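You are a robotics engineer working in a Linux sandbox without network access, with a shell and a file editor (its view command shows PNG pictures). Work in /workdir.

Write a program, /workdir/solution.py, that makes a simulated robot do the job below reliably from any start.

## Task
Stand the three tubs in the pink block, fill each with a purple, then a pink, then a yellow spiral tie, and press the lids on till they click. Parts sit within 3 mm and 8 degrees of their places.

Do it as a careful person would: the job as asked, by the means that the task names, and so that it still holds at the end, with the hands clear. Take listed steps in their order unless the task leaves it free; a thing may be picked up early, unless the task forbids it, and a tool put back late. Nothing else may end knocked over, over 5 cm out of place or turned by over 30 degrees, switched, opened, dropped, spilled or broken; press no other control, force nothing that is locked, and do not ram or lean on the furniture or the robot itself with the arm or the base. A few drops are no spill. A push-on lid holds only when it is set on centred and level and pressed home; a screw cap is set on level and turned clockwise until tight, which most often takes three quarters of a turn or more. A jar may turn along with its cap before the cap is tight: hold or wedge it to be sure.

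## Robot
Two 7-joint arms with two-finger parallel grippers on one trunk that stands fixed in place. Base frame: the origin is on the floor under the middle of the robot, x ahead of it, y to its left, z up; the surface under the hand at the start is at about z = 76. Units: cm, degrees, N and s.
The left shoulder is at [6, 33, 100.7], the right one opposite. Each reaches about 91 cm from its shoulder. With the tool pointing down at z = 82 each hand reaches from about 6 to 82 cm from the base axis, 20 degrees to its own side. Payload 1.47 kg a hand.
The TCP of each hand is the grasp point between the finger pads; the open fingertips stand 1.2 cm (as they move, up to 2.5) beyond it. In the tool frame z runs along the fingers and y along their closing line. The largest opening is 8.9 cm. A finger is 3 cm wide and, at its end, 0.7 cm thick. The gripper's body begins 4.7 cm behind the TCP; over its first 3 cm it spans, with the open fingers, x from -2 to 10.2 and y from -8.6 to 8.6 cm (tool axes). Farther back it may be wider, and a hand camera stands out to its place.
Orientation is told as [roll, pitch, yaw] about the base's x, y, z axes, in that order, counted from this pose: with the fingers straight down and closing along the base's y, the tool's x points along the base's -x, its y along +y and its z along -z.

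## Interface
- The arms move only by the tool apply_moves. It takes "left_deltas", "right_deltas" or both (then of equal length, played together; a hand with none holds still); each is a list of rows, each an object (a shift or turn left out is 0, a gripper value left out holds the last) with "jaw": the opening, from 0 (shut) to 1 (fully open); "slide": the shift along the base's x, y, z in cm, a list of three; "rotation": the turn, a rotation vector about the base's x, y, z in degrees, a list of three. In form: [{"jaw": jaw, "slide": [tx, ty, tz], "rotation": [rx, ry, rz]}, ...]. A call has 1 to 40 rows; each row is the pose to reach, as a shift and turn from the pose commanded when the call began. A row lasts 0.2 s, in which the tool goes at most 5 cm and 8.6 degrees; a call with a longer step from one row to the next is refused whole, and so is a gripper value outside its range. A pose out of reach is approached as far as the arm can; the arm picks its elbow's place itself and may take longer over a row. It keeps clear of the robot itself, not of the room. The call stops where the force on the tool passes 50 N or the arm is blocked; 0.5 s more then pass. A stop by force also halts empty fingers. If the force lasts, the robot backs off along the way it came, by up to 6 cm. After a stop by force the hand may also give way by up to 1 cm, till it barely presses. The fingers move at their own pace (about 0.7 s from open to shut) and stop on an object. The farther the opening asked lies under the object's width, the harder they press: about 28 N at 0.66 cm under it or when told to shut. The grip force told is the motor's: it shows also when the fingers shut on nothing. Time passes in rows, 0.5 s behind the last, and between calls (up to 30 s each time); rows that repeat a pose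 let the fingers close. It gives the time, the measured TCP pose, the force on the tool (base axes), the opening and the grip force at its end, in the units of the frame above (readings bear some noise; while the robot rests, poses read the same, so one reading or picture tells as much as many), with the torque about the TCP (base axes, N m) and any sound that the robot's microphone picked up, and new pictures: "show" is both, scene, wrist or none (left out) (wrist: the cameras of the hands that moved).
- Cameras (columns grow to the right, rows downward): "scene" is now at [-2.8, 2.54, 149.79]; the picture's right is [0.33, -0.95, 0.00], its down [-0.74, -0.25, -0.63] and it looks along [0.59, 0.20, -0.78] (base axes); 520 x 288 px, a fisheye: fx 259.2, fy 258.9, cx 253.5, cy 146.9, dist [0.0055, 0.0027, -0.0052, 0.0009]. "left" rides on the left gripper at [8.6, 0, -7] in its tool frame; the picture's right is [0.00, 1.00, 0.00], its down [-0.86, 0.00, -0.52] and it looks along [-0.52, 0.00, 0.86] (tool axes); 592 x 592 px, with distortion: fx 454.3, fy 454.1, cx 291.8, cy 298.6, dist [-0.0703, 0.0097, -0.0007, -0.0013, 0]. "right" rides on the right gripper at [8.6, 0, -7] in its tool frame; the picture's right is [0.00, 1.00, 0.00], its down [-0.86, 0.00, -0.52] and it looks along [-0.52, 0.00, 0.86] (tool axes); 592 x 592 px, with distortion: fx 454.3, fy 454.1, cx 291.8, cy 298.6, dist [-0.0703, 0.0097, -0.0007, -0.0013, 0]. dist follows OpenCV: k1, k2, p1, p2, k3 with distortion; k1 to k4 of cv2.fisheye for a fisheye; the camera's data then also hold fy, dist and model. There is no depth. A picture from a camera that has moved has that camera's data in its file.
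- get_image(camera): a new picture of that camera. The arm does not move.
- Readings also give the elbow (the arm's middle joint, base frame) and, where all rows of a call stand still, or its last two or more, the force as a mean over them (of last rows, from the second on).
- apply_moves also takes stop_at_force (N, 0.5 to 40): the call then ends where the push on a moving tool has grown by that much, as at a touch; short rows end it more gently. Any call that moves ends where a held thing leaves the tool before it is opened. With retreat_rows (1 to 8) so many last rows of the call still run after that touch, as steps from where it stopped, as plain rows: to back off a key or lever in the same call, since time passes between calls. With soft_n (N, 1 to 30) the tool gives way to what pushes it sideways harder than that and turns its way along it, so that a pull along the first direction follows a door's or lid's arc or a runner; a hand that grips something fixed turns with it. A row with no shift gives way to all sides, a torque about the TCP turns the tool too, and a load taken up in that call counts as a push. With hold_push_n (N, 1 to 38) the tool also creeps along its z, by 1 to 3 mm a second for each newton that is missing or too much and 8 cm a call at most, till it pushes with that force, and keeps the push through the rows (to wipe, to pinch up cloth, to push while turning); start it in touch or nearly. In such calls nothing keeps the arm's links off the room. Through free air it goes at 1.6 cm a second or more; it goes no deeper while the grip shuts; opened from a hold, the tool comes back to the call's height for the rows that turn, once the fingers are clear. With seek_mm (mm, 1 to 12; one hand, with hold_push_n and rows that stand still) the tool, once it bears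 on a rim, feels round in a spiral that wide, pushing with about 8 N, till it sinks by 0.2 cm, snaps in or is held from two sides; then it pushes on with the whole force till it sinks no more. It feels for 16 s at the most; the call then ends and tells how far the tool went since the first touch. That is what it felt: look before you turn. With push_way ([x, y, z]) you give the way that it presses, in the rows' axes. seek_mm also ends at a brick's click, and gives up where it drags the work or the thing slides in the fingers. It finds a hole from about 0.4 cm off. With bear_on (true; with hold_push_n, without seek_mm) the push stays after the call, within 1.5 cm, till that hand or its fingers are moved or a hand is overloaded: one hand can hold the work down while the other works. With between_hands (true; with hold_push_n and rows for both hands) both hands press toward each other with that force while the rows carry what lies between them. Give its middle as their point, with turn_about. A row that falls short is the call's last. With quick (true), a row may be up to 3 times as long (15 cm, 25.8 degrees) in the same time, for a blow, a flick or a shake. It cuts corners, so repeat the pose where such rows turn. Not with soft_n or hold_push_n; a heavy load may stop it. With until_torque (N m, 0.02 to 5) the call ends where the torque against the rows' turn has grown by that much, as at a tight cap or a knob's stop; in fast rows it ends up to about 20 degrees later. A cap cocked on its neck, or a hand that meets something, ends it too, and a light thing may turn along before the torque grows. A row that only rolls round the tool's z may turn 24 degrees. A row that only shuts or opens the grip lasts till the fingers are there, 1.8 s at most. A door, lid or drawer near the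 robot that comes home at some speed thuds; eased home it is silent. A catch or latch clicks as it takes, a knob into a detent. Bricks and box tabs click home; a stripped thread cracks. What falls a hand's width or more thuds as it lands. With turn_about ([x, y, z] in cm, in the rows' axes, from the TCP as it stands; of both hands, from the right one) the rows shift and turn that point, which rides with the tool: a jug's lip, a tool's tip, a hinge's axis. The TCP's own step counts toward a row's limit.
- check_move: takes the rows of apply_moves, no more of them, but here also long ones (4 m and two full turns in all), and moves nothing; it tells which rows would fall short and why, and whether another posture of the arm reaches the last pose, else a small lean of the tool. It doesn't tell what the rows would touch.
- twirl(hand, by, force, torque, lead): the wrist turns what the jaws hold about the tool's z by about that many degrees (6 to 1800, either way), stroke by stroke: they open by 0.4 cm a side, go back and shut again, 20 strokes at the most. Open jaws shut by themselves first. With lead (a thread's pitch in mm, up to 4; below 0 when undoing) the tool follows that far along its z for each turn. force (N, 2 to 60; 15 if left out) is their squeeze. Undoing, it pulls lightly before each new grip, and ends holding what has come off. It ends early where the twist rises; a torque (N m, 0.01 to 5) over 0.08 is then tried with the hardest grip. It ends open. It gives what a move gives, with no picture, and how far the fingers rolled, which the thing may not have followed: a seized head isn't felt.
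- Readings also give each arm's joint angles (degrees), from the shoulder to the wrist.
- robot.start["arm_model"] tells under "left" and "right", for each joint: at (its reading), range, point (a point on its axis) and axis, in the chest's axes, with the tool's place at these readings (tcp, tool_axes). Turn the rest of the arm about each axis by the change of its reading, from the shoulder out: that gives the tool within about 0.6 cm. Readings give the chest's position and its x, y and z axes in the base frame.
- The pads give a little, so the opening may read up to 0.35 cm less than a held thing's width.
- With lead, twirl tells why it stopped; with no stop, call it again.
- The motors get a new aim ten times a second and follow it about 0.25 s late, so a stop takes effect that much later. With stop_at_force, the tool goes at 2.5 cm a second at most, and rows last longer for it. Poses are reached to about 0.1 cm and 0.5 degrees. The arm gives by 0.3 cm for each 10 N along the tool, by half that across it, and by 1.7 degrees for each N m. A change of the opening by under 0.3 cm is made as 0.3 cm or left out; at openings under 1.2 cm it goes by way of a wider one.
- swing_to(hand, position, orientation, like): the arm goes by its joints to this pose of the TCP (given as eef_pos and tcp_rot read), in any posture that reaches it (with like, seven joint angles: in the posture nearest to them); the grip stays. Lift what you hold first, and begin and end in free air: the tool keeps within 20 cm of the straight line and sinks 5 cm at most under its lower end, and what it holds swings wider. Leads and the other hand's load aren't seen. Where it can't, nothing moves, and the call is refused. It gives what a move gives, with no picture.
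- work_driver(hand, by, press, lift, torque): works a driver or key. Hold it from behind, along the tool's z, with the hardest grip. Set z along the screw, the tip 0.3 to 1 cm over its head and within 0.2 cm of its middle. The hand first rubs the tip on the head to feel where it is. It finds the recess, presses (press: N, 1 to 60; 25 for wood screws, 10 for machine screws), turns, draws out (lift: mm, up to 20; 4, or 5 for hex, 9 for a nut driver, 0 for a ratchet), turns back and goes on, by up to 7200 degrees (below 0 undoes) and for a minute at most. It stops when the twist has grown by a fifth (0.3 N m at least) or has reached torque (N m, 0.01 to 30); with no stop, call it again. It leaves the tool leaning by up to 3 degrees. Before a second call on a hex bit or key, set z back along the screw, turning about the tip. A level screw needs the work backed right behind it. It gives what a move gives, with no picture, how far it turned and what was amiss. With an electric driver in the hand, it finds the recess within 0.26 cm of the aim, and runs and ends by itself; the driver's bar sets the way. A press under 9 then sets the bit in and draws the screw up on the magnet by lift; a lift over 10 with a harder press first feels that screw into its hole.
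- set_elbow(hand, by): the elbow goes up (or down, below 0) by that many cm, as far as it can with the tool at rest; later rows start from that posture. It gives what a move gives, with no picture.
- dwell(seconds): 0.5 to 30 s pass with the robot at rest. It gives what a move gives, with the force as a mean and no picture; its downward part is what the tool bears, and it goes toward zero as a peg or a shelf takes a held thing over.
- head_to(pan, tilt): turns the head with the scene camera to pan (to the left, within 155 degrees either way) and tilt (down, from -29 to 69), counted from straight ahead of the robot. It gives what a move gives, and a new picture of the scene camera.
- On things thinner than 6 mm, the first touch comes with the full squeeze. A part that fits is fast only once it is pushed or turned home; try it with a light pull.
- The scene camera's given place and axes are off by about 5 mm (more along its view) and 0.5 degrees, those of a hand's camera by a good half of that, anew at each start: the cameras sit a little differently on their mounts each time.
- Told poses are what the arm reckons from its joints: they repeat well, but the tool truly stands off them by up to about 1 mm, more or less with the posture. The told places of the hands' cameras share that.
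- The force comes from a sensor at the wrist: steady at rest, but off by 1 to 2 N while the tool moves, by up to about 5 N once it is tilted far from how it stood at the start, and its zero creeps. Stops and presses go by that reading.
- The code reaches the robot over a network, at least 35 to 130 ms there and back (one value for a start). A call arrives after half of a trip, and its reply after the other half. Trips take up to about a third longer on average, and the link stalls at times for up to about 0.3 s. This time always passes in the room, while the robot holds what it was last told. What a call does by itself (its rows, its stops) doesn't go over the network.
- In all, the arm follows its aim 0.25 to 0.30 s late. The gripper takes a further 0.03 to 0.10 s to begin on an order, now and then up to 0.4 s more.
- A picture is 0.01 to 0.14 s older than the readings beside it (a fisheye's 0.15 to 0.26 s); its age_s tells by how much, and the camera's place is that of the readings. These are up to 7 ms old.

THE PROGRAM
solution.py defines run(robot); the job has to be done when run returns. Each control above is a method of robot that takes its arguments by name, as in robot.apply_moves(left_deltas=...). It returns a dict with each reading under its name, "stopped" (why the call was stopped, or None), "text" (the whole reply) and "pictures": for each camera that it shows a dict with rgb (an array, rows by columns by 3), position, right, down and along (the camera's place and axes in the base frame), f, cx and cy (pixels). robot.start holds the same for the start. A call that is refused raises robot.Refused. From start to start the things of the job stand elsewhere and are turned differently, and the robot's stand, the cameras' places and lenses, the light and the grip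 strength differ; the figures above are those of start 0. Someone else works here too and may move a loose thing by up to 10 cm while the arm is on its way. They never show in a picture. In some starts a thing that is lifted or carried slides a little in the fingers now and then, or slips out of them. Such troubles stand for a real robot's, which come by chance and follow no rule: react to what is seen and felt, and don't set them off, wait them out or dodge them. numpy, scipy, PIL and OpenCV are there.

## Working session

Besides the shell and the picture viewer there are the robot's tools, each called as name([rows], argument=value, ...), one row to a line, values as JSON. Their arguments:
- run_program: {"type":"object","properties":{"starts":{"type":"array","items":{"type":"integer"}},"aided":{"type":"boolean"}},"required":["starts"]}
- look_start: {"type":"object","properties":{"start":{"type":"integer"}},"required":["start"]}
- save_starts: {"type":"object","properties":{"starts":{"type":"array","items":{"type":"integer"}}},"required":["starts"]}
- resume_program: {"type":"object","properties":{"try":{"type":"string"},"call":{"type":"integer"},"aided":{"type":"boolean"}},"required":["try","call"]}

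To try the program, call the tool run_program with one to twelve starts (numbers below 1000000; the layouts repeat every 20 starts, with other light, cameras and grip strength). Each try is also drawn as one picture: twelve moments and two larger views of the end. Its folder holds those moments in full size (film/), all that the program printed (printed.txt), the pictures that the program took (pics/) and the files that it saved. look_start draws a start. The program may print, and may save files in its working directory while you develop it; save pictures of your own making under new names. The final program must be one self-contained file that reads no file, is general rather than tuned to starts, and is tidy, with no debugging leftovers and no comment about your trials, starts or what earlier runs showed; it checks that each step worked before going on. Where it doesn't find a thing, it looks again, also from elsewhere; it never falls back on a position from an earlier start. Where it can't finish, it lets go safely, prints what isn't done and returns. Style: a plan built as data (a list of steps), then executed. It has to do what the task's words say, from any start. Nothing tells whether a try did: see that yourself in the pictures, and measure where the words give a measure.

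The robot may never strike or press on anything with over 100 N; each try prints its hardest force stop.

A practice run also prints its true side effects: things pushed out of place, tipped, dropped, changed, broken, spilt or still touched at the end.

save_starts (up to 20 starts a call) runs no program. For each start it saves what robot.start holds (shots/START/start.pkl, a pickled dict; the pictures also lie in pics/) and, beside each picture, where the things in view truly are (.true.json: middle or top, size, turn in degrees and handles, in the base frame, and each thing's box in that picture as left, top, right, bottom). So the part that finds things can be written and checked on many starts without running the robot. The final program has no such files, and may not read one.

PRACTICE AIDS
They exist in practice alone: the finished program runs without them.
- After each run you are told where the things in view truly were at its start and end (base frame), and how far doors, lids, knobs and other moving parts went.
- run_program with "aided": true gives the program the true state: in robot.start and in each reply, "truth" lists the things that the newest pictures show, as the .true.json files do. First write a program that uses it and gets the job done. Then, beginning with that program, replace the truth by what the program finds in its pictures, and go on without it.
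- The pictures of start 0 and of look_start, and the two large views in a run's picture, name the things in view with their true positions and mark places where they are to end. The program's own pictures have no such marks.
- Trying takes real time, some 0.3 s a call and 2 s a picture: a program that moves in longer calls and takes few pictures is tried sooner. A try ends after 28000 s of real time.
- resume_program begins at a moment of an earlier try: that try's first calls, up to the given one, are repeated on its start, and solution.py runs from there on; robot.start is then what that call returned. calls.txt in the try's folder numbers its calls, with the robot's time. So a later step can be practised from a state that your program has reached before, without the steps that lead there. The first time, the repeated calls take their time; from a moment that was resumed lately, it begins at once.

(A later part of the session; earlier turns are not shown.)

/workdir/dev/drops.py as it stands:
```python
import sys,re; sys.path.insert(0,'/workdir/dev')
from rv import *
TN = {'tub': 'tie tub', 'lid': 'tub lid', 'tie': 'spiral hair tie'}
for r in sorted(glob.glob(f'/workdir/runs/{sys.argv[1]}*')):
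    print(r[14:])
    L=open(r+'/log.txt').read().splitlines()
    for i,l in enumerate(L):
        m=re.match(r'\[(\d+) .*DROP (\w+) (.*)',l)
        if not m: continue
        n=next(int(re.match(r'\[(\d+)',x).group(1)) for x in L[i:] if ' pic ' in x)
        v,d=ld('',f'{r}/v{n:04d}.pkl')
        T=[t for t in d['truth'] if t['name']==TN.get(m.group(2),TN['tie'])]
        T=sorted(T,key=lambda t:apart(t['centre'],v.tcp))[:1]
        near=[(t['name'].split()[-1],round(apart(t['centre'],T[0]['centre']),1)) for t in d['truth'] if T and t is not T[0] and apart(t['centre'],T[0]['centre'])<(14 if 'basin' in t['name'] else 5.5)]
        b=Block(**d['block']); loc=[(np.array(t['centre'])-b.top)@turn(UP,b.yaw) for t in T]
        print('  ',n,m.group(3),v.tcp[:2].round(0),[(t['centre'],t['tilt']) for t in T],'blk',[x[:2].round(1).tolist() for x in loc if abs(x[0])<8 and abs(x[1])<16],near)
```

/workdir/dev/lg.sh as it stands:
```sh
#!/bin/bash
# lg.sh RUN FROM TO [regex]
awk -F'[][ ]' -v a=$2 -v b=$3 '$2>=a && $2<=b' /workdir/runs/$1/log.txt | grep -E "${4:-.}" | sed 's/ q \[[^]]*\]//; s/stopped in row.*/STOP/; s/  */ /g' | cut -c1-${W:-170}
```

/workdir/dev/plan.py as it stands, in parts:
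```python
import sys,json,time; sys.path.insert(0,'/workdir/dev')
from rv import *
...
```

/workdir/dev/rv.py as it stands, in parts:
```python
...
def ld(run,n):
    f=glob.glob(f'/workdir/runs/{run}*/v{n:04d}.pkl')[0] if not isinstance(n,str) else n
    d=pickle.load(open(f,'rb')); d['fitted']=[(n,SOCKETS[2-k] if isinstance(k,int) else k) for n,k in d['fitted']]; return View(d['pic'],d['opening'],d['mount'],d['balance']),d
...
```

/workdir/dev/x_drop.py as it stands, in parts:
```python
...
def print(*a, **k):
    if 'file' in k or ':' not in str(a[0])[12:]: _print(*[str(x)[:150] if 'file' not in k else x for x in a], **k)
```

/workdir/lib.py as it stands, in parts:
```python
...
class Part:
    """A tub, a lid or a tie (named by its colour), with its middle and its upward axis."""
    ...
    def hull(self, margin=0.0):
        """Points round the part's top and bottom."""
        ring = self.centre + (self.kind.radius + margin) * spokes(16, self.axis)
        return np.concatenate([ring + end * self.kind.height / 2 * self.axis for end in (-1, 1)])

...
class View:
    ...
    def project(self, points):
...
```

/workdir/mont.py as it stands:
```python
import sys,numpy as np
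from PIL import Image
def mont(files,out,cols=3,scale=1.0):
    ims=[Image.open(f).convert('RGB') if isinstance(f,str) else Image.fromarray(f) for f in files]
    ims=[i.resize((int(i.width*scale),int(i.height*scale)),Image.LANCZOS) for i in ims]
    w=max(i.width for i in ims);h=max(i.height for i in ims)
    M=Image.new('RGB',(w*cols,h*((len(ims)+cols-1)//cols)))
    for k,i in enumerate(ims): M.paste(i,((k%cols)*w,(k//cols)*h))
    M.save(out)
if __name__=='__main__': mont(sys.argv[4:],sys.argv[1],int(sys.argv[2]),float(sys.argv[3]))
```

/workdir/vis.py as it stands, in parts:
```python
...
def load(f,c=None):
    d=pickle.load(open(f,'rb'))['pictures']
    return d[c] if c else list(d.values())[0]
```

run_program(starts=[215,216,217,218,219,220], aided=true)

```text
start 215: the program ran to its end; ended at 463 s after 295 calls; force stops 0; side effects: none; picture: runs/018_start215/film.png
truly, at the start (base frame, cm): counter display block middle [51.9, 14.0, 77.0], turned 106.0 degrees; tie tub middle [39.4, 23.4, 77.8], turned -93.0 degrees; spiral hair tie middle [42.2, 39.9, 76.9], turned 101.0 degrees; spiral hair tie middle [47.5, -9.8, 76.9], turned 112.0 degrees; spiral hair tie middle [39.1, 50.5, 76.9], turned 135.0 degrees; tie tub middle [38.4, 15.4, 77.8], turned -118.0 degrees; spiral hair tie middle [38.1, -15.6, 76.9], turned 135.0 degrees; spiral hair tie middle [35.3, 40.1, 76.9], turned 158.0 degrees; spiral hair tie middle [49.1, -16.5, 76.9], turned 169.0 degrees; tie tub middle [39.0, 5.8, 77.8], turned -100.0 degrees; spiral hair tie middle [43.3, -20.0, 76.9], turned -168.0 degrees; spiral hair tie middle [40.7, -9.3, 76.9], turned -151.0 degrees; tub lid middle [28.2, 26.1, 76.6], turned 90.0 degrees; tub lid middle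 [30.4, 14.9, 76.6], turned 84.0 degrees; tub lid middle [27.7, 5.5, 76.6], turned -82.0 degrees; second spiral tie basin middle [43.8, -14.3, 79.0], turned -85.0 degrees
truly, at the end (base frame, cm): counter display block middle [51.9, 14.0, 77.0], turned 106.0 degrees; tie tub middle [51.8, 13.9, 78.4], turned -92.0 degrees; spiral hair tie middle [42.2, 39.9, 76.9], turned 101.0 degrees; spiral hair tie middle [47.5, -9.9, 76.9], turned 112.0 degrees; spiral hair tie middle [39.1, 50.5, 76.9], turned 135.0 degrees; tie tub middle [54.0, 6.4, 78.4], turned -118.0 degrees; spiral hair tie middle [38.1, -15.6, 76.9], turned 135.0 degrees; spiral hair tie middle [35.3, 40.1, 76.9], turned 158.0 degrees; spiral hair tie middle [49.1, -16.5, 76.9], turned 169.0 degrees; tie tub middle [48.3, -2.1, 78.3], turned 107.0 degrees; spiral hair tie middle [43.3, -20.1, 76.9], turned -168.0 degrees; spiral hair tie middle [40.7, -9.3, 76.9], turned -151.0 degrees; tub lid middle [28.2, 26.1, 76.6], turned 90.0 degrees; tub lid middle [30.4, 14.9, 76.6], turned 84.0 degrees; tub lid middle [27.7, 5.5, 76.6], turned -82.0 degrees; first spiral tie basin middle [38.9, 44.7, 79.0], turned -79.0 degrees
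Not done: stand a tub in the left socket

start 216: the program ran to its end; ended at 197 s after 168 calls; force stops 0; side effects: none; picture: runs/018_start216/film.png
truly, at the start (base frame, cm): counter display block middle [54.3, 18.7, 77.0], turned -91.0 degrees; tie tub middle [43.3, 28.7, 77.8], turned -83.0 degrees; spiral hair tie middle [49.4, 44.9, 76.9], turned 79.0 degrees; spiral hair tie middle [49.3, -9.5, 76.9], turned 110.0 degrees; spiral hair tie middle [50.5, 55.9, 76.9], turned 113.0 degrees; tie tub middle [38.2, 21.1, 77.8], turned 124.0 degrees; spiral hair tie middle [39.8, -15.0, 76.9], turned 133.0 degrees; spiral hair tie middle [43.2, 47.7, 76.9], turned 136.0 degrees; spiral hair tie middle [50.8, -16.1, 76.9], turned 167.0 degrees; tie tub middle [45.2, 5.8, 77.8], turned 32.0 degrees; spiral hair tie middle [53.9, 50.0, 76.9], turned 159.0 degrees; spiral hair tie middle [44.9, -19.6, 76.9], turned -170.0 degrees; spiral hair tie middle [42.6, -8.8, 76.9], turned -153.0 degrees; tub lid middle [35.3, 31.9, 76.6], turned -103.0 degrees; tub lid middle [29.7, 22.1, 76.6], turned -122.0 degrees; tub lid middle [36.3, 4.1, 76.6], turned 115.0 degrees
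truly, at the end (base frame, cm): counter display block middle [54.3, 18.7, 77.0], turned -91.0 degrees; tie tub middle [43.3, 28.7, 77.8], turned -83.0 degrees; spiral hair tie middle [49.4, 44.9, 76.9], turned 79.0 degrees; spiral hair tie middle [50.5, 55.9, 76.9], turned 113.0 degrees; tie tub middle [48.0, 19.6, 78.7], turned 122.0 degrees; spiral hair tie middle [39.8, -15.0, 76.9], turned 133.0 degrees; spiral hair tie middle [43.2, 47.7, 76.9], turned 136.0 degrees; tie tub middle [54.0, 10.9, 78.4], turned -12.0 degrees; spiral hair tie middle [53.9, 50.0, 76.9], turned 159.0 degrees; spiral hair tie middle [44.9, -19.6, 76.9], turned -170.0 degrees; tub lid middle [35.3, 31.9, 76.6], turned -103.0 degrees; tub lid middle [29.7, 22.1, 76.6], turned -122.0 degrees; tub lid middle [36.3, 4.1, 76.6], turned 115.0 degrees; spiral hair tie middle [43.9, 54.5, 76.9], turned 79.0 degrees; first spiral tie basin middle [48.2, 50.6, 79.0], turned -101.0 degrees
Not done: stand a tub in the middle socket; stand a tub in the left socket

start 217: the program ran to its end; ended at 508 s after 321 calls; force stops 0; side effects: none; picture: runs/018_start217/film.png
truly, at the start (base frame, cm): counter display block middle [55.8, 18.3, 77.0], turned -83.0 degrees; tie tub middle [60.2, 43.2, 77.8], turned -61.0 degrees; spiral hair tie middle [45.1, -6.4, 76.9], turned 117.0 degrees; tie tub middle [45.4, 16.2, 77.8], turned 53.0 degrees; spiral hair tie middle [36.2, -12.9, 76.9], turned 140.0 degrees; spiral hair tie middle [47.3, -12.8, 76.9], turned 174.0 degrees; tie tub middle [63.6, 0.3, 77.8], turned 173.0 degrees; spiral hair tie middle [41.8, -16.9, 76.9], turned -163.0 degrees; spiral hair tie middle [38.3, -6.4, 76.9], turned -146.0 degrees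; tub lid middle [30.7, 31.9, 76.6], turned -20.0 degrees; tub lid middle [43.0, 28.0, 76.6], turned 154.0 degrees; tub lid middle [33.0, 12.7, 76.6], turned -144.0 degrees; second spiral tie basin middle [41.7, -11.1, 79.0], turned -80.0 degrees; first spiral tie basin middle [41.0, 53.9, 79.0], turned -93.0 degrees; leaflet middle [79.7, 26.4, 89.3], turned -82.0 degrees
truly, at the end (base frame, cm): counter display block middle [55.8, 18.3, 77.0], turned -83.0 degrees; tie tub middle [55.7, 18.3, 78.4], turned -121.0 degrees; spiral hair tie middle [42.9, 48.4, 76.9], turned 87.0 degrees; spiral hair tie middle [45.1, -6.4, 76.9], turned 117.0 degrees; tie tub middle [56.7, 10.6, 78.4], turned 53.0 degrees; spiral hair tie middle [36.2, -12.9, 76.9], turned 140.0 degrees; spiral hair tie middle [47.3, -12.8, 76.9], turned 174.0 degrees; tie tub middle [56.7, 3.7, 78.6], turned 165.0 degrees; spiral hair tie middle [41.8, -16.9, 76.9], turned -163.0 degrees; spiral hair tie middle [38.3, -6.4, 76.9], turned -146.0 degrees; tub lid middle [30.7, 31.9, 76.6], turned -20.0 degrees; tub lid middle [43.0, 28.0, 76.6], turned 154.0 degrees; tub lid middle [33.0, 12.7, 76.6], turned -144.0 degrees; first spiral tie basin middle [41.0, 53.9, 79.0], turned -93.0 degrees; spiral hair tie middle [36.2, 57.2, 76.9], turned 87.0 degrees
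Not done: stand a tub in the left socket

start 218: the program ran to its end; ended at 168 s after 112 calls; force stops 0; side effects: none; picture: runs/018_start218/film.png
truly, at the start (base frame, cm): counter display block middle [51.0, 21.0, 77.0], turned -90.0 degrees; tie tub middle [42.0, 34.1, 77.8], turned 145.0 degrees; spiral hair tie middle [47.2, -8.9, 76.9], turned 108.0 degrees; tie tub middle [62.6, 38.3, 77.8], turned -16.0 degrees; spiral hair tie middle [37.5, -14.2, 76.9], turned 131.0 degrees; spiral hair tie middle [48.4, -15.6, 76.9], turned 165.0 degrees; tie tub middle [36.5, 10.0, 77.8], turned 60.0 degrees; spiral hair tie middle [42.4, -18.9, 76.9], turned -172.0 degrees; spiral hair tie middle [40.4, -8.0, 76.9], turned -155.0 degrees; tub lid middle [30.4, 33.2, 76.6], turned -48.0 degrees; tub lid middle [41.3, 21.9, 76.6], turned 94.0 degrees; tub lid middle [28.6, 3.6, 76.6], turned -83.0 degrees; second spiral tie basin middle [43.2, -13.1, 79.0], turned -89.0 degrees; leaflet middle [68.6, 11.7, 89.3], turned -85.0 degrees; first spiral tie basin middle [36.8, 52.9, 79.0], turned -97.0 degrees
truly, at the end (base frame, cm): counter display block middle [51.0, 21.0, 77.0], turned -90.0 degrees; tie tub middle [50.9, 21.0, 78.4], turned 110.0 degrees; spiral hair tie middle [47.2, -8.9, 76.9], turned 108.0 degrees; tie tub middle [51.0, 28.8, 78.4], turned -65.0 degrees; spiral hair tie middle [37.5, -14.2, 76.9], turned 131.0 degrees; spiral hair tie middle [48.4, -15.6, 76.9], turned 165.0 degrees; tie tub middle [51.0, 13.2, 78.4], turned 55.0 degrees; spiral hair tie middle [42.4, -18.9, 76.9], turned -172.0 degrees; spiral hair tie middle [40.4, -8.0, 76.9], turned -155.0 degrees; tub lid middle [30.4, 33.2, 76.6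], turned -48.0 degrees; tub lid middle [41.3, 21.9, 76.6], turned 94.0 degrees; tub lid middle [28.6, 3.6, 76.6], turned -83.0 degrees; first spiral tie basin middle [36.8, 52.9, 79.0], turned -97.0 degrees
All three tubs are filled and closed.

start 219: the program ran to its end; ended at 165 s after 134 calls; force stops 0; side effects: none; picture: runs/018_start219/film.png
truly, at the start (base frame, cm): counter display block middle [51.4, 13.9, 77.0], turned -82.0 degrees; tie tub middle [40.6, 20.1, 77.8], turned -75.0 degrees; spiral hair tie middle [38.0, 36.9, 76.9], turned 98.0 degrees; spiral hair tie middle [39.2, -11.3, 76.9], turned 121.0 degrees; spiral hair tie middle [35.6, 47.7, 76.9], turned 132.0 degrees; tie tub middle [31.2, 24.2, 77.8], turned 91.0 degrees; spiral hair tie middle [30.9, -18.5, 76.9], turned 144.0 degrees; spiral hair tie middle [31.2, 37.5, 76.9], turned 155.0 degrees; spiral hair tie middle [41.8, -17.6, 76.9], turned 178.0 degrees; tie tub middle [37.5, 4.2, 77.8], turned -36.0 degrees; spiral hair tie middle [40.7, 43.2, 76.9], turned 178.0 degrees; spiral hair tie middle [36.7, -22.1, 76.9], turned -159.0 degrees; spiral hair tie middle [32.4, -11.9, 76.9], turned -142.0 degrees; tub lid middle [54.4, 36.7, 76.6], turned -78.0 degrees; tub lid middle [27.7, 15.0, 76.6], turned 180.0 degrees; tub lid middle [28.8, 6.0, 76.6], turned 73.0 degrees
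truly, at the end (base frame, cm): counter display block middle [51.4, 13.9, 77.0], turned -82.0 degrees; tie tub middle [51.3, 13.9, 78.4], turned -76.0 degrees; spiral hair tie middle [38.0, 36.9, 76.9], turned 98.0 degrees; spiral hair tie middle [39.2, -11.3, 76.9], turned 121.0 degrees; spiral hair tie middle [35.6, 47.7, 76.9], turned 132.0 degrees; tie tub middle [44.1, 21.2, 78.7], turned 75.0 degrees; spiral hair tie middle [30.9, -18.5, 76.9], turned 144.0 degrees; spiral hair tie middle [31.2, 37.5, 76.9], turned 155.0 degrees; spiral hair tie middle [41.8, -17.6, 76.9], turned 178.0 degrees; tie tub middle [52.4, 6.2, 78.4], turned -63.0 degrees; spiral hair tie middle [40.7, 43.2, 76.9], turned 178.0 degrees; spiral hair tie middle [36.7, -22.1, 76.9], turned -159.0 degrees; spiral hair tie middle [32.4, -11.9, 76.9], turned -142.0 degrees; tub lid middle [54.4, 36.7, 76.6], turned -78.0 degrees; tub lid middle [27.7, 15.0, 76.6], turned 180.0 degrees; tub lid middle [28.8, 6.0, 76.6], turned 73.0 degrees
Not done: stand a tub in the left socket

start 220: the program ran to its end; ended at 386 s after 256 calls; force stops 0; side effects: none; picture: runs/018_start220/film.png
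truly, at the start (base frame, cm): counter display block middle [59.4, 19.1, 77.0], turned -92.0 degrees; tie tub middle [47.0, 29.5, 77.8], turned 99.0 degrees; spiral hair tie middle [53.3, -6.6, 76.9], turned 116.0 degrees; tie tub middle [50.6, 18.9, 77.8], turned -98.0 degrees; spiral hair tie middle [44.4, -13.1, 76.9], turned 139.0 degrees; spiral hair tie middle [55.4, -13.1, 76.9], turned 173.0 degrees; tie tub middle [48.9, 11.6, 77.8], turned -90.0 degrees; spiral hair tie middle [49.9, -17.1, 76.9], turned -164.0 degrees; spiral hair tie middle [46.5, -6.6, 76.9], turned -147.0 degrees; tub lid middle [37.4, 38.6, 76.6], turned 0.0 degrees; tub lid middle [34.2, 20.7, 76.6], turned -170.0 degrees; tub lid middle [35.5, 7.9, 76.6], turned -168.0 degrees; second spiral tie basin middle [49.9, -11.3, 79.0], turned -81.0 degrees; leaflet middle [79.0, 13.0, 89.3], turned -100.0 degrees
truly, at the end (base frame, cm): counter display block middle [59.4, 19.1, 77.0], turned -92.0 degrees; tie tub middle [51.2, 27.4, 78.4], turned 89.0 degrees; spiral hair tie middle [50.4, 50.8, 76.9], turned 92.0 degrees; spiral hair tie middle [53.3, -6.6, 76.9], turned 116.0 degrees; tie tub middle [59.3, 19.1, 78.4], turned -95.0 degrees; spiral hair tie middle [44.4, -13.1, 76.9], turned 139.0 degrees; spiral hair tie middle [55.4, -13.1, 76.9], turned 173.0 degrees; tie tub middle [59.1, 11.3, 78.4], turned -161.0 degrees; spiral hair tie middle [53.7, 56.8, 76.9], turned 172.0 degrees; spiral hair tie middle [49.9, -17.1, 76.9], turned -164.0 degrees; spiral hair tie middle [46.5, -6.6, 76.9], turned -147.0 degrees; tub lid middle [37.4, 38.6, 76.6], turned 0.0 degrees; tub lid middle [34.2, 20.7, 76.6], turned -170.0 degrees; tub lid middle [35.5, 7.9, 76.6], turned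 -168.0 degrees; first spiral tie basin middle [47.9, 56.1, 79.0], turned -88.0 degrees; spiral hair tie middle [42.9, 58.9, 76.9], turned 92.0 degrees
Not done: stand a tub in the left socket
```

```bash
cd /workdir && python3 dev/drops.py '018*' | cut -c1-200; cat dev/rv.py; python3 - <<'E'
import pickle,glob
d=pickle.load(open(sorted(glob.glob('/workdir/runs/018_start216/v*.pkl'))[-1],'rb'))
print([t for t in d['truth'] if 'tie tub' in t['name']])
E
```

```text
018_start215
   31 ('tub', 'right') [50.6  5.4 83.6] [54.  6.] [([45.8, 4.1, 78.4], 90)] blk [] []
   98 ('tub', 'middle') [49.7 13.6 83.6] [52. 14.] [([49.0, 13.2, 79.8], 0)] blk [[-2.8, 0.0]] [('block', 3.0)]
018_start216
   31 ('tub', 'right') [52.8 10.9 83.6] [54. 11.] [([53.9, 10.9, 79.1], 22)] blk [[-0.2, -7.8]] []
   77 ('tub', 'middle') [50.1 19.4 83.6] [54. 19.] [([48.0, 19.6, 78.7], 35)] blk [[-6.2, 0.7]] []
018_start217
   31 ('tub', 'right') [56.4  5.9 83.6] [57. 10.] [([56.7, 4.1, 78.7], 37)] blk [[-0.6, -14.0]] []
   122 ('tub', 'middle') [53.5 18.3 83.6] [56. 18.] [([51.9, 18.5, 79.8], 0)] blk [[-3.7, 0.8]] [('block', 3.9)]
018_start218
   31 ('tub', 'right') [48.5 13.4 83.6] [51. 13.] [([47.2, 13.5, 79.8], 0)] blk [[-3.8, -7.5]] []
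   62 ('tub', 'middle') [44.3 26.5 83.6] [46. 24.] [([44.5, 26.8, 77.8], 0)] blk [[-6.5, 5.7]] []
   93 ('tub', 'left') [ 50.5  32.8 102.6] [51. 29.] [([50.2, 31.3, 79.8], 0)] blk [[-0.8, 10.3]] []
018_start219
   31 ('tub', 'right') [47.2  5.5 83.6] [51.  6.] [([44.9, 5.8, 77.8], 0)] blk [[-7.5, -7.2]] []
   60 ('tub', 'middle') [48.4 13.6 83.6] [51. 14.] [([47.3, 13.4, 79.8], 0)] blk [[-4.1, 0.0]] [('block', 4.1)]
   91 ('tub', 'left') [45.5 21.2 83.6] [49. 22.] [([44.1, 21.2, 78.7], 37)] blk [[-6.2, 8.2]] []
018_start220
   37 ('tub', 'right') [58.1 11.2 83.6] [59. 11.] [([58.7, 11.3, 79.1], 23)] blk [[-0.5, -7.8]] []
   83 ('tub', 'middle') [53.3 19.  83.6] [57. 19.] [([52.7, 19.1, 77.8], 0)] blk [[-6.7, -0.2]] []
   112 ('tub', 'left') [56.2 27.4 83.6] [60. 27.] [([59.3, 19.1, 78.4], 0)] blk [[-0.1, 0.0]] [('block', 0.1)]
import sys; sys.path.insert(0,'/workdir')
from lib import *
import pickle,glob
np.set_printoptions(precision=2,suppress=True,linewidth=170)
def ld(run,n):
    f=glob.glob(f'/workdir/runs/{run}*/v{n:04d}.pkl')[0] if not isinstance(n,str) else n
    d=pickle.load(open(f,'rb')); d['fitted']=[(n,SOCKETS[2-k] if isinstance(k,int) else k) for n,k in d['fitted']]; return View(d['pic'],d['opening'],d['mount'],d['balance']),d
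def draw(im,v,pts,c=(0,255,0),S=1):
    for p in v.project(pts): cv2.circle(im,(int(round((p[0]+.5)*S*16-8)),int(round((p[1]+.5)*S*16-8))),16,c,-1,cv2.LINE_AA,4)
def show(run,ns,out='/tmp/m.png',cols=3,scale=0.75):
    from mont import mont
    ims=[]
    for n in ns:
        im=ld(run,n)[1]['pic']['rgb'].copy(); cv2.putText(im,str(n),(5,25),0,0.9,(255,255,0),2); ims.append(im)
    mont(ims,out,cols,scale)
if __name__=='__main__':
    ns=[int(a) for a in sys.argv[2:]]; show(sys.argv[1],ns,cols=min(len(ns),3) if len(ns)<7 else 4,scale=0.75 if len(ns)<7 else 0.55)
[{'name': 'tie tub', 'centre': [43.3, 28.7, 77.8], 'size': [4.7, 4.6, 3.6], 'yaw': -83.0, 'tilt': 0, 'foot_top_z': [76.0, 79.6]}, {'name': 'tie tub', 'centre': [48.0, 19.6, 78.7], 'size': [4.7, 4.6, 3.6], 'yaw': 122.0, 'tilt': 35, 'foot_top_z': [75.4, 82.1]}, {'name': 'tie tub', 'centre': [54.0, 10.9, 78.4], 'size': [4.7, 4.6, 3.6], 'yaw': -12.0, 'tilt': 0, 'foot_top_z': [76.6, 80.2]}]
```

```bash
cd /workdir && for r in 216 219; do echo == $r;  W=200 dev/lg.sh 018_start$r 0 99999 'DROP|!! put|>> (put_in|salvage|loosen|pick|press|survey)|stray|push|inspect' | head -40; done
```

```text
== 216
[0 0] >> survey ()
[18 23.1] >> put_in ( tub right)
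[19 23.1] >> pick ( <tub [45.08 5.83 77.8 ] s0.68 t0.0 err[-0.12 0.03 0. ] ttilt 0> [45.08 5.83 80.06 0. 0. 35.19])
[28 46.5] DROP tub ('tub', 'right') [52.8 10.9 83.6]
[28 46.5] !! put_in it slipped out of the fingers
[31 49.0] >> put_in ( tub right)
[33 52.1] inspect -> None
[33 52.1] >> salvage ( <tub [54.08 10.94 79.4 ] s1.00 t0.0 err[0.18 0.04 0.3 ] ttilt 22>)
[43 71.0] >> pick ( <tub [41.85 12.38 77.8 ] s1.00 t0.0 ?> [41.85 12.38 80.06 0. 0. 0.08])
[45 72.4] !! put_in it is no longer where it was seen
[48 75.1] >> put_in ( tub right)
[49 75.1] >> pick ( <tub [40.63 12.57 77.8 ] s0.71 t0.0 err[-0.07 0.07 0. ] ttilt 0> [40.63 12.57 80.06 0. 0. -0.54])
[64 98.9] inspect -> <tub [53.97 10.92 78.41] s0.53 t0.0 err[-0.03 0.02 0.01] ttilt 0>
[64 98.9] >> put_in ( tub middle)
[65 98.9] >> pick ( <tub [38.15 21.19 77.8 ] s0.65 t0.0 err[-0.05 0.09 0. ] ttilt 0> [38.15 21.19 80.06 0. 0. -2.18])
[74 114.4] DROP tub ('tub', 'middle') [50.1 19.4 83.6]
[74 114.4] !! put_in it slipped out of the fingers
[77 116.9] >> put_in ( tub middle)
[78 116.9] >> pick ( <tub [47.26 19.53 77.8 ] s0.44 t0.0 err[-0.74 -0.07 -0.9 ] ttilt 35> [47.26 19.53 80.06 0. 0. -0.09])
[80 119.5] !! put_in it is no longer where it was seen
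[83 122.3] >> put_in ( tub middle)
[84 122.3] >> pick ( <tub [48.07 19.56 77.8 ] s0.42 t0.0 err[ 0.07 -0.04 -0.9 ] ttilt 35> [48.07 19.56 80.06 0. 0. 0.27])
[86 124.7] !! put_in it is no longer where it was seen
[89 127.5] >> put_in ( tub middle)
[90 127.5] >> pick ( <tub [48.16 19.57 77.8 ] s0.43 t0.0 err[ 0.16 -0.03 -0.9 ] ttilt 35> [48.16 19.57 80.06 0. 0. 0.32])
[92 129.9] !! put_in it is no longer where it was seen
[95 132.6] >> put_in ( tub middle)
[96 132.6] >> pick ( <tub [48.16 19.58 77.8 ] s0.45 t0.0 err[ 0.16 -0.02 -0.9 ] ttilt 35> [48.16 19.58 80.06 0. 0. 0.33])
[98 134.9] !! put_in it is no longer where it was seen
[101 137.6] >> put_in ( tub middle)
[102 137.6] >> pick ( <tub [48.17 19.57 77.8 ] s0.45 t0.0 err[ 0.17 -0.03 -0.9 ] ttilt 35> [48.17 19.57 80.06 0. 0. 0.32])
[104 140.0] !! put_in it is no longer where it was seen
[107 142.8] >> put_in ( tub middle)
[108 142.8] >> pick ( <tub [48.17 19.57 77.8 ] s0.44 t0.0 err[ 0.17 -0.03 -0.9 ] ttilt 35> [48.17 19.57 80.06 0. 0. 0.32])
[110 145.1] !! put_in it is no longer where it was seen
[113 147.8] >> put_in ( tub middle)
[114 147.8] >> pick ( <tub [48.17 19.57 77.8 ] s0.46 t0.0 err[ 0.17 -0.03 -0.9 ] ttilt 35> [48.17 19.57 80.06 0. 0. 0.33])
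[116 150.2] !! put_in it is no longer where it was seen
[119 152.9] >> put_in ( tub left)
[120 152.9] >> pick ( <tub [48.14 19.57 77.8 ] s0.46 t0.0 err[ 0.14 -0.03 -0.9 ] ttilt 35> [48.14 19.57 80.06 0. 0. 0.31])
== 219
[0 0] >> survey ()
[18 22.3] >> put_in ( tub right)
[19 22.3] >> pick ( <tub [37.48 4.21 77.8 ] s0.68 t0.0 err[-0.02 0.01 0. ] ttilt 0> [37.48 4.21 80.06 0. 0. 7.58])
[28 43.2] DROP tub ('tub', 'right') [47.2 5.5 83.6]
[28 43.2] !! put_in it slipped out of the fingers
[31 45.7] >> put_in ( tub right)
[32 45.7] >> pick ( <tub [44.87 5.86 77.8 ] s0.77 t0.0 err[-0.03 0.06 0. ] ttilt 0> [44.87 5.86 80.06 0. 0. 7.09])
[47 68.6] inspect -> <tub [52.42 6.18 78.42] s0.68 t0.0 err[ 0.02 -0.02 0.02] ttilt 0>
[47 68.6] >> put_in ( tub middle)
[48 68.6] >> pick ( <tub [40.55 20.13 77.8 ] s0.75 t0.0 err[-0.05 0.03 0. ] ttilt 0> [40.55 20.13 80.06 0. 0. 9.59])
[57 83.1] DROP tub ('tub', 'middle') [48.4 13.6 83.6]
[57 83.1] !! put_in it slipped out of the fingers
[60 85.6] >> put_in ( tub middle)
[61 85.6] >> pick ( <tub [47.26 13.47 79.8 ] s0.54 t0.0 err[-0.04 0.07 0. ] ttilt 0> [47.26 13.47 82.06 0. 0. 8.69])
[78 110.4] inspect -> <tub [51.33 13.96 78.41] s0.71 t0.0 err[0.03 0.06 0.01] ttilt 0>
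[78 110.4] >> put_in ( tub left)
[79 110.4] >> pick ( <tub [31.14 24.27 77.8 ] s0.55 t0.0 err[-0.06 0.07 0. ] ttilt 0> [31.14 24.27 80.06 0. 0. 42.89])
[88 125.6] DROP tub ('tub', 'left') [45.5 21.2 83.6]
[88 125.6] !! put_in it slipped out of the fingers
[91 128.1] >> put_in ( tub left)
[92 128.1] >> pick ( <tub [43.47 21.01 77.8 ] s0.44 t0.0 err[-0.63 -0.19 -0.9 ] ttilt 37> [43.47 21.01 80.06 0. 0. 8.28])
[94 130.6] !! put_in it is no longer where it was seen
[97 133.1] >> put_in ( tub left)
[98 133.1] >> pick ( <tub [44.35 21.22 77.8 ] s0.47 t0.0 err[ 0.25 0.02 -0.9 ] ttilt 37> [43.86 21.15 80.06 0. 0. 8.95])
[100 135.3] !! put_in it is no longer where it was seen
[103 137.7] >> put_in ( tub left)
[104 137.7] >> pick ( <tub [44.37 21.24 77.8 ] s0.47 t0.0 err[ 0.27 0.04 -0.9 ] ttilt 37> [43.87 21.16 80.06 0. 0. 8.97])
[106 140.0] !! put_in it is no longer where it was seen
[109 142.5] >> put_in ( tub left)
[110 142.5] >> pick ( <tub [44.37 21.23 77.8 ] s0.48 t0.0 err[ 0.27 0.03 -0.9 ] ttilt 37> [43.87 21.15 80.06 0. 0. 8.96])
[112 144.8] !! put_in it is no longer where it was seen
[115 147.2] >> put_in ( tub left)
[116 147.2] >> pick ( <tub [44.36 21.26 77.8 ] s0.48 t0.0 err[ 0.26 0.06 -0.9 ] ttilt 37> [43.87 21.18 80.06 0. 0. 8.99])
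[118 149.5] !! put_in it is no longer where it was seen
[121 152.0] >> put_in ( tub left)
[122 152.0] >> pick ( <tub [44.37 21.24 77.8 ] s0.48 t0.0 err[ 0.27 0.04 -0.9 ] ttilt 37> [43.88 21.16 80.06 0. 0. 8.98])
[124 154.2] !! put_in it is no longer where it was seen
[127 156.6] >> put_in ( tub left)
[128 156.6] >> pick ( <tub [44.37 21.22 77.8 ] s0.46 t0.0 err[ 0.27 0.02 -0.9 ] ttilt 37> [43.87 21.15 80.06 0. 0. 8.95])
[130 158.9] !! put_in it is no longer where it was seen
```

```bash
cd /workdir && cat > /tmp/a.py <<'E'
import sys; sys.path.insert(0,'/workdir/dev')
from rv import *
from mont import mont
ims=[]
for r in sorted(glob.glob('/workdir/runs/01[4-8]*')):
    seen=[]
    for f in sorted(glob.glob(r+'/v*.pkl')):
        d=pickle.load(open(f,'rb'))
        for t in d['truth']:
            if t['name'] in('tie tub','tub lid') and t['tilt']>12 and d['load'] is None:
                v,d=ld('',f); c=np.array(t['centre']); p=v.project(c)
                if not v.seen(Part('tub',c).hull(0.3)).all() or v.eye[2]>106: continue
                key=(t['name'],round(t['tilt']/15))
                if seen.count(key)>=1: continue
                seen.append(key)
                R=int(454*5/np.linalg.norm(c-v.eye))
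                im=cv2.getRectSubPix(d['pic']['rgb'],(2*R,2*R),tuple(map(float,p))); im=cv2.resize(im,(300,300),interpolation=cv2.INTER_CUBIC)
                cv2.putText(im,f"{r[-3:]} {f[-8:-4]} t{t['tilt']}",(3,15),0,0.5,(255,255,0),1); ims.append(im)
print(len(ims)); mont(ims[:25],'/tmp/m.png',5,1)
E
python3 /tmp/a.py
```

```text
26
```

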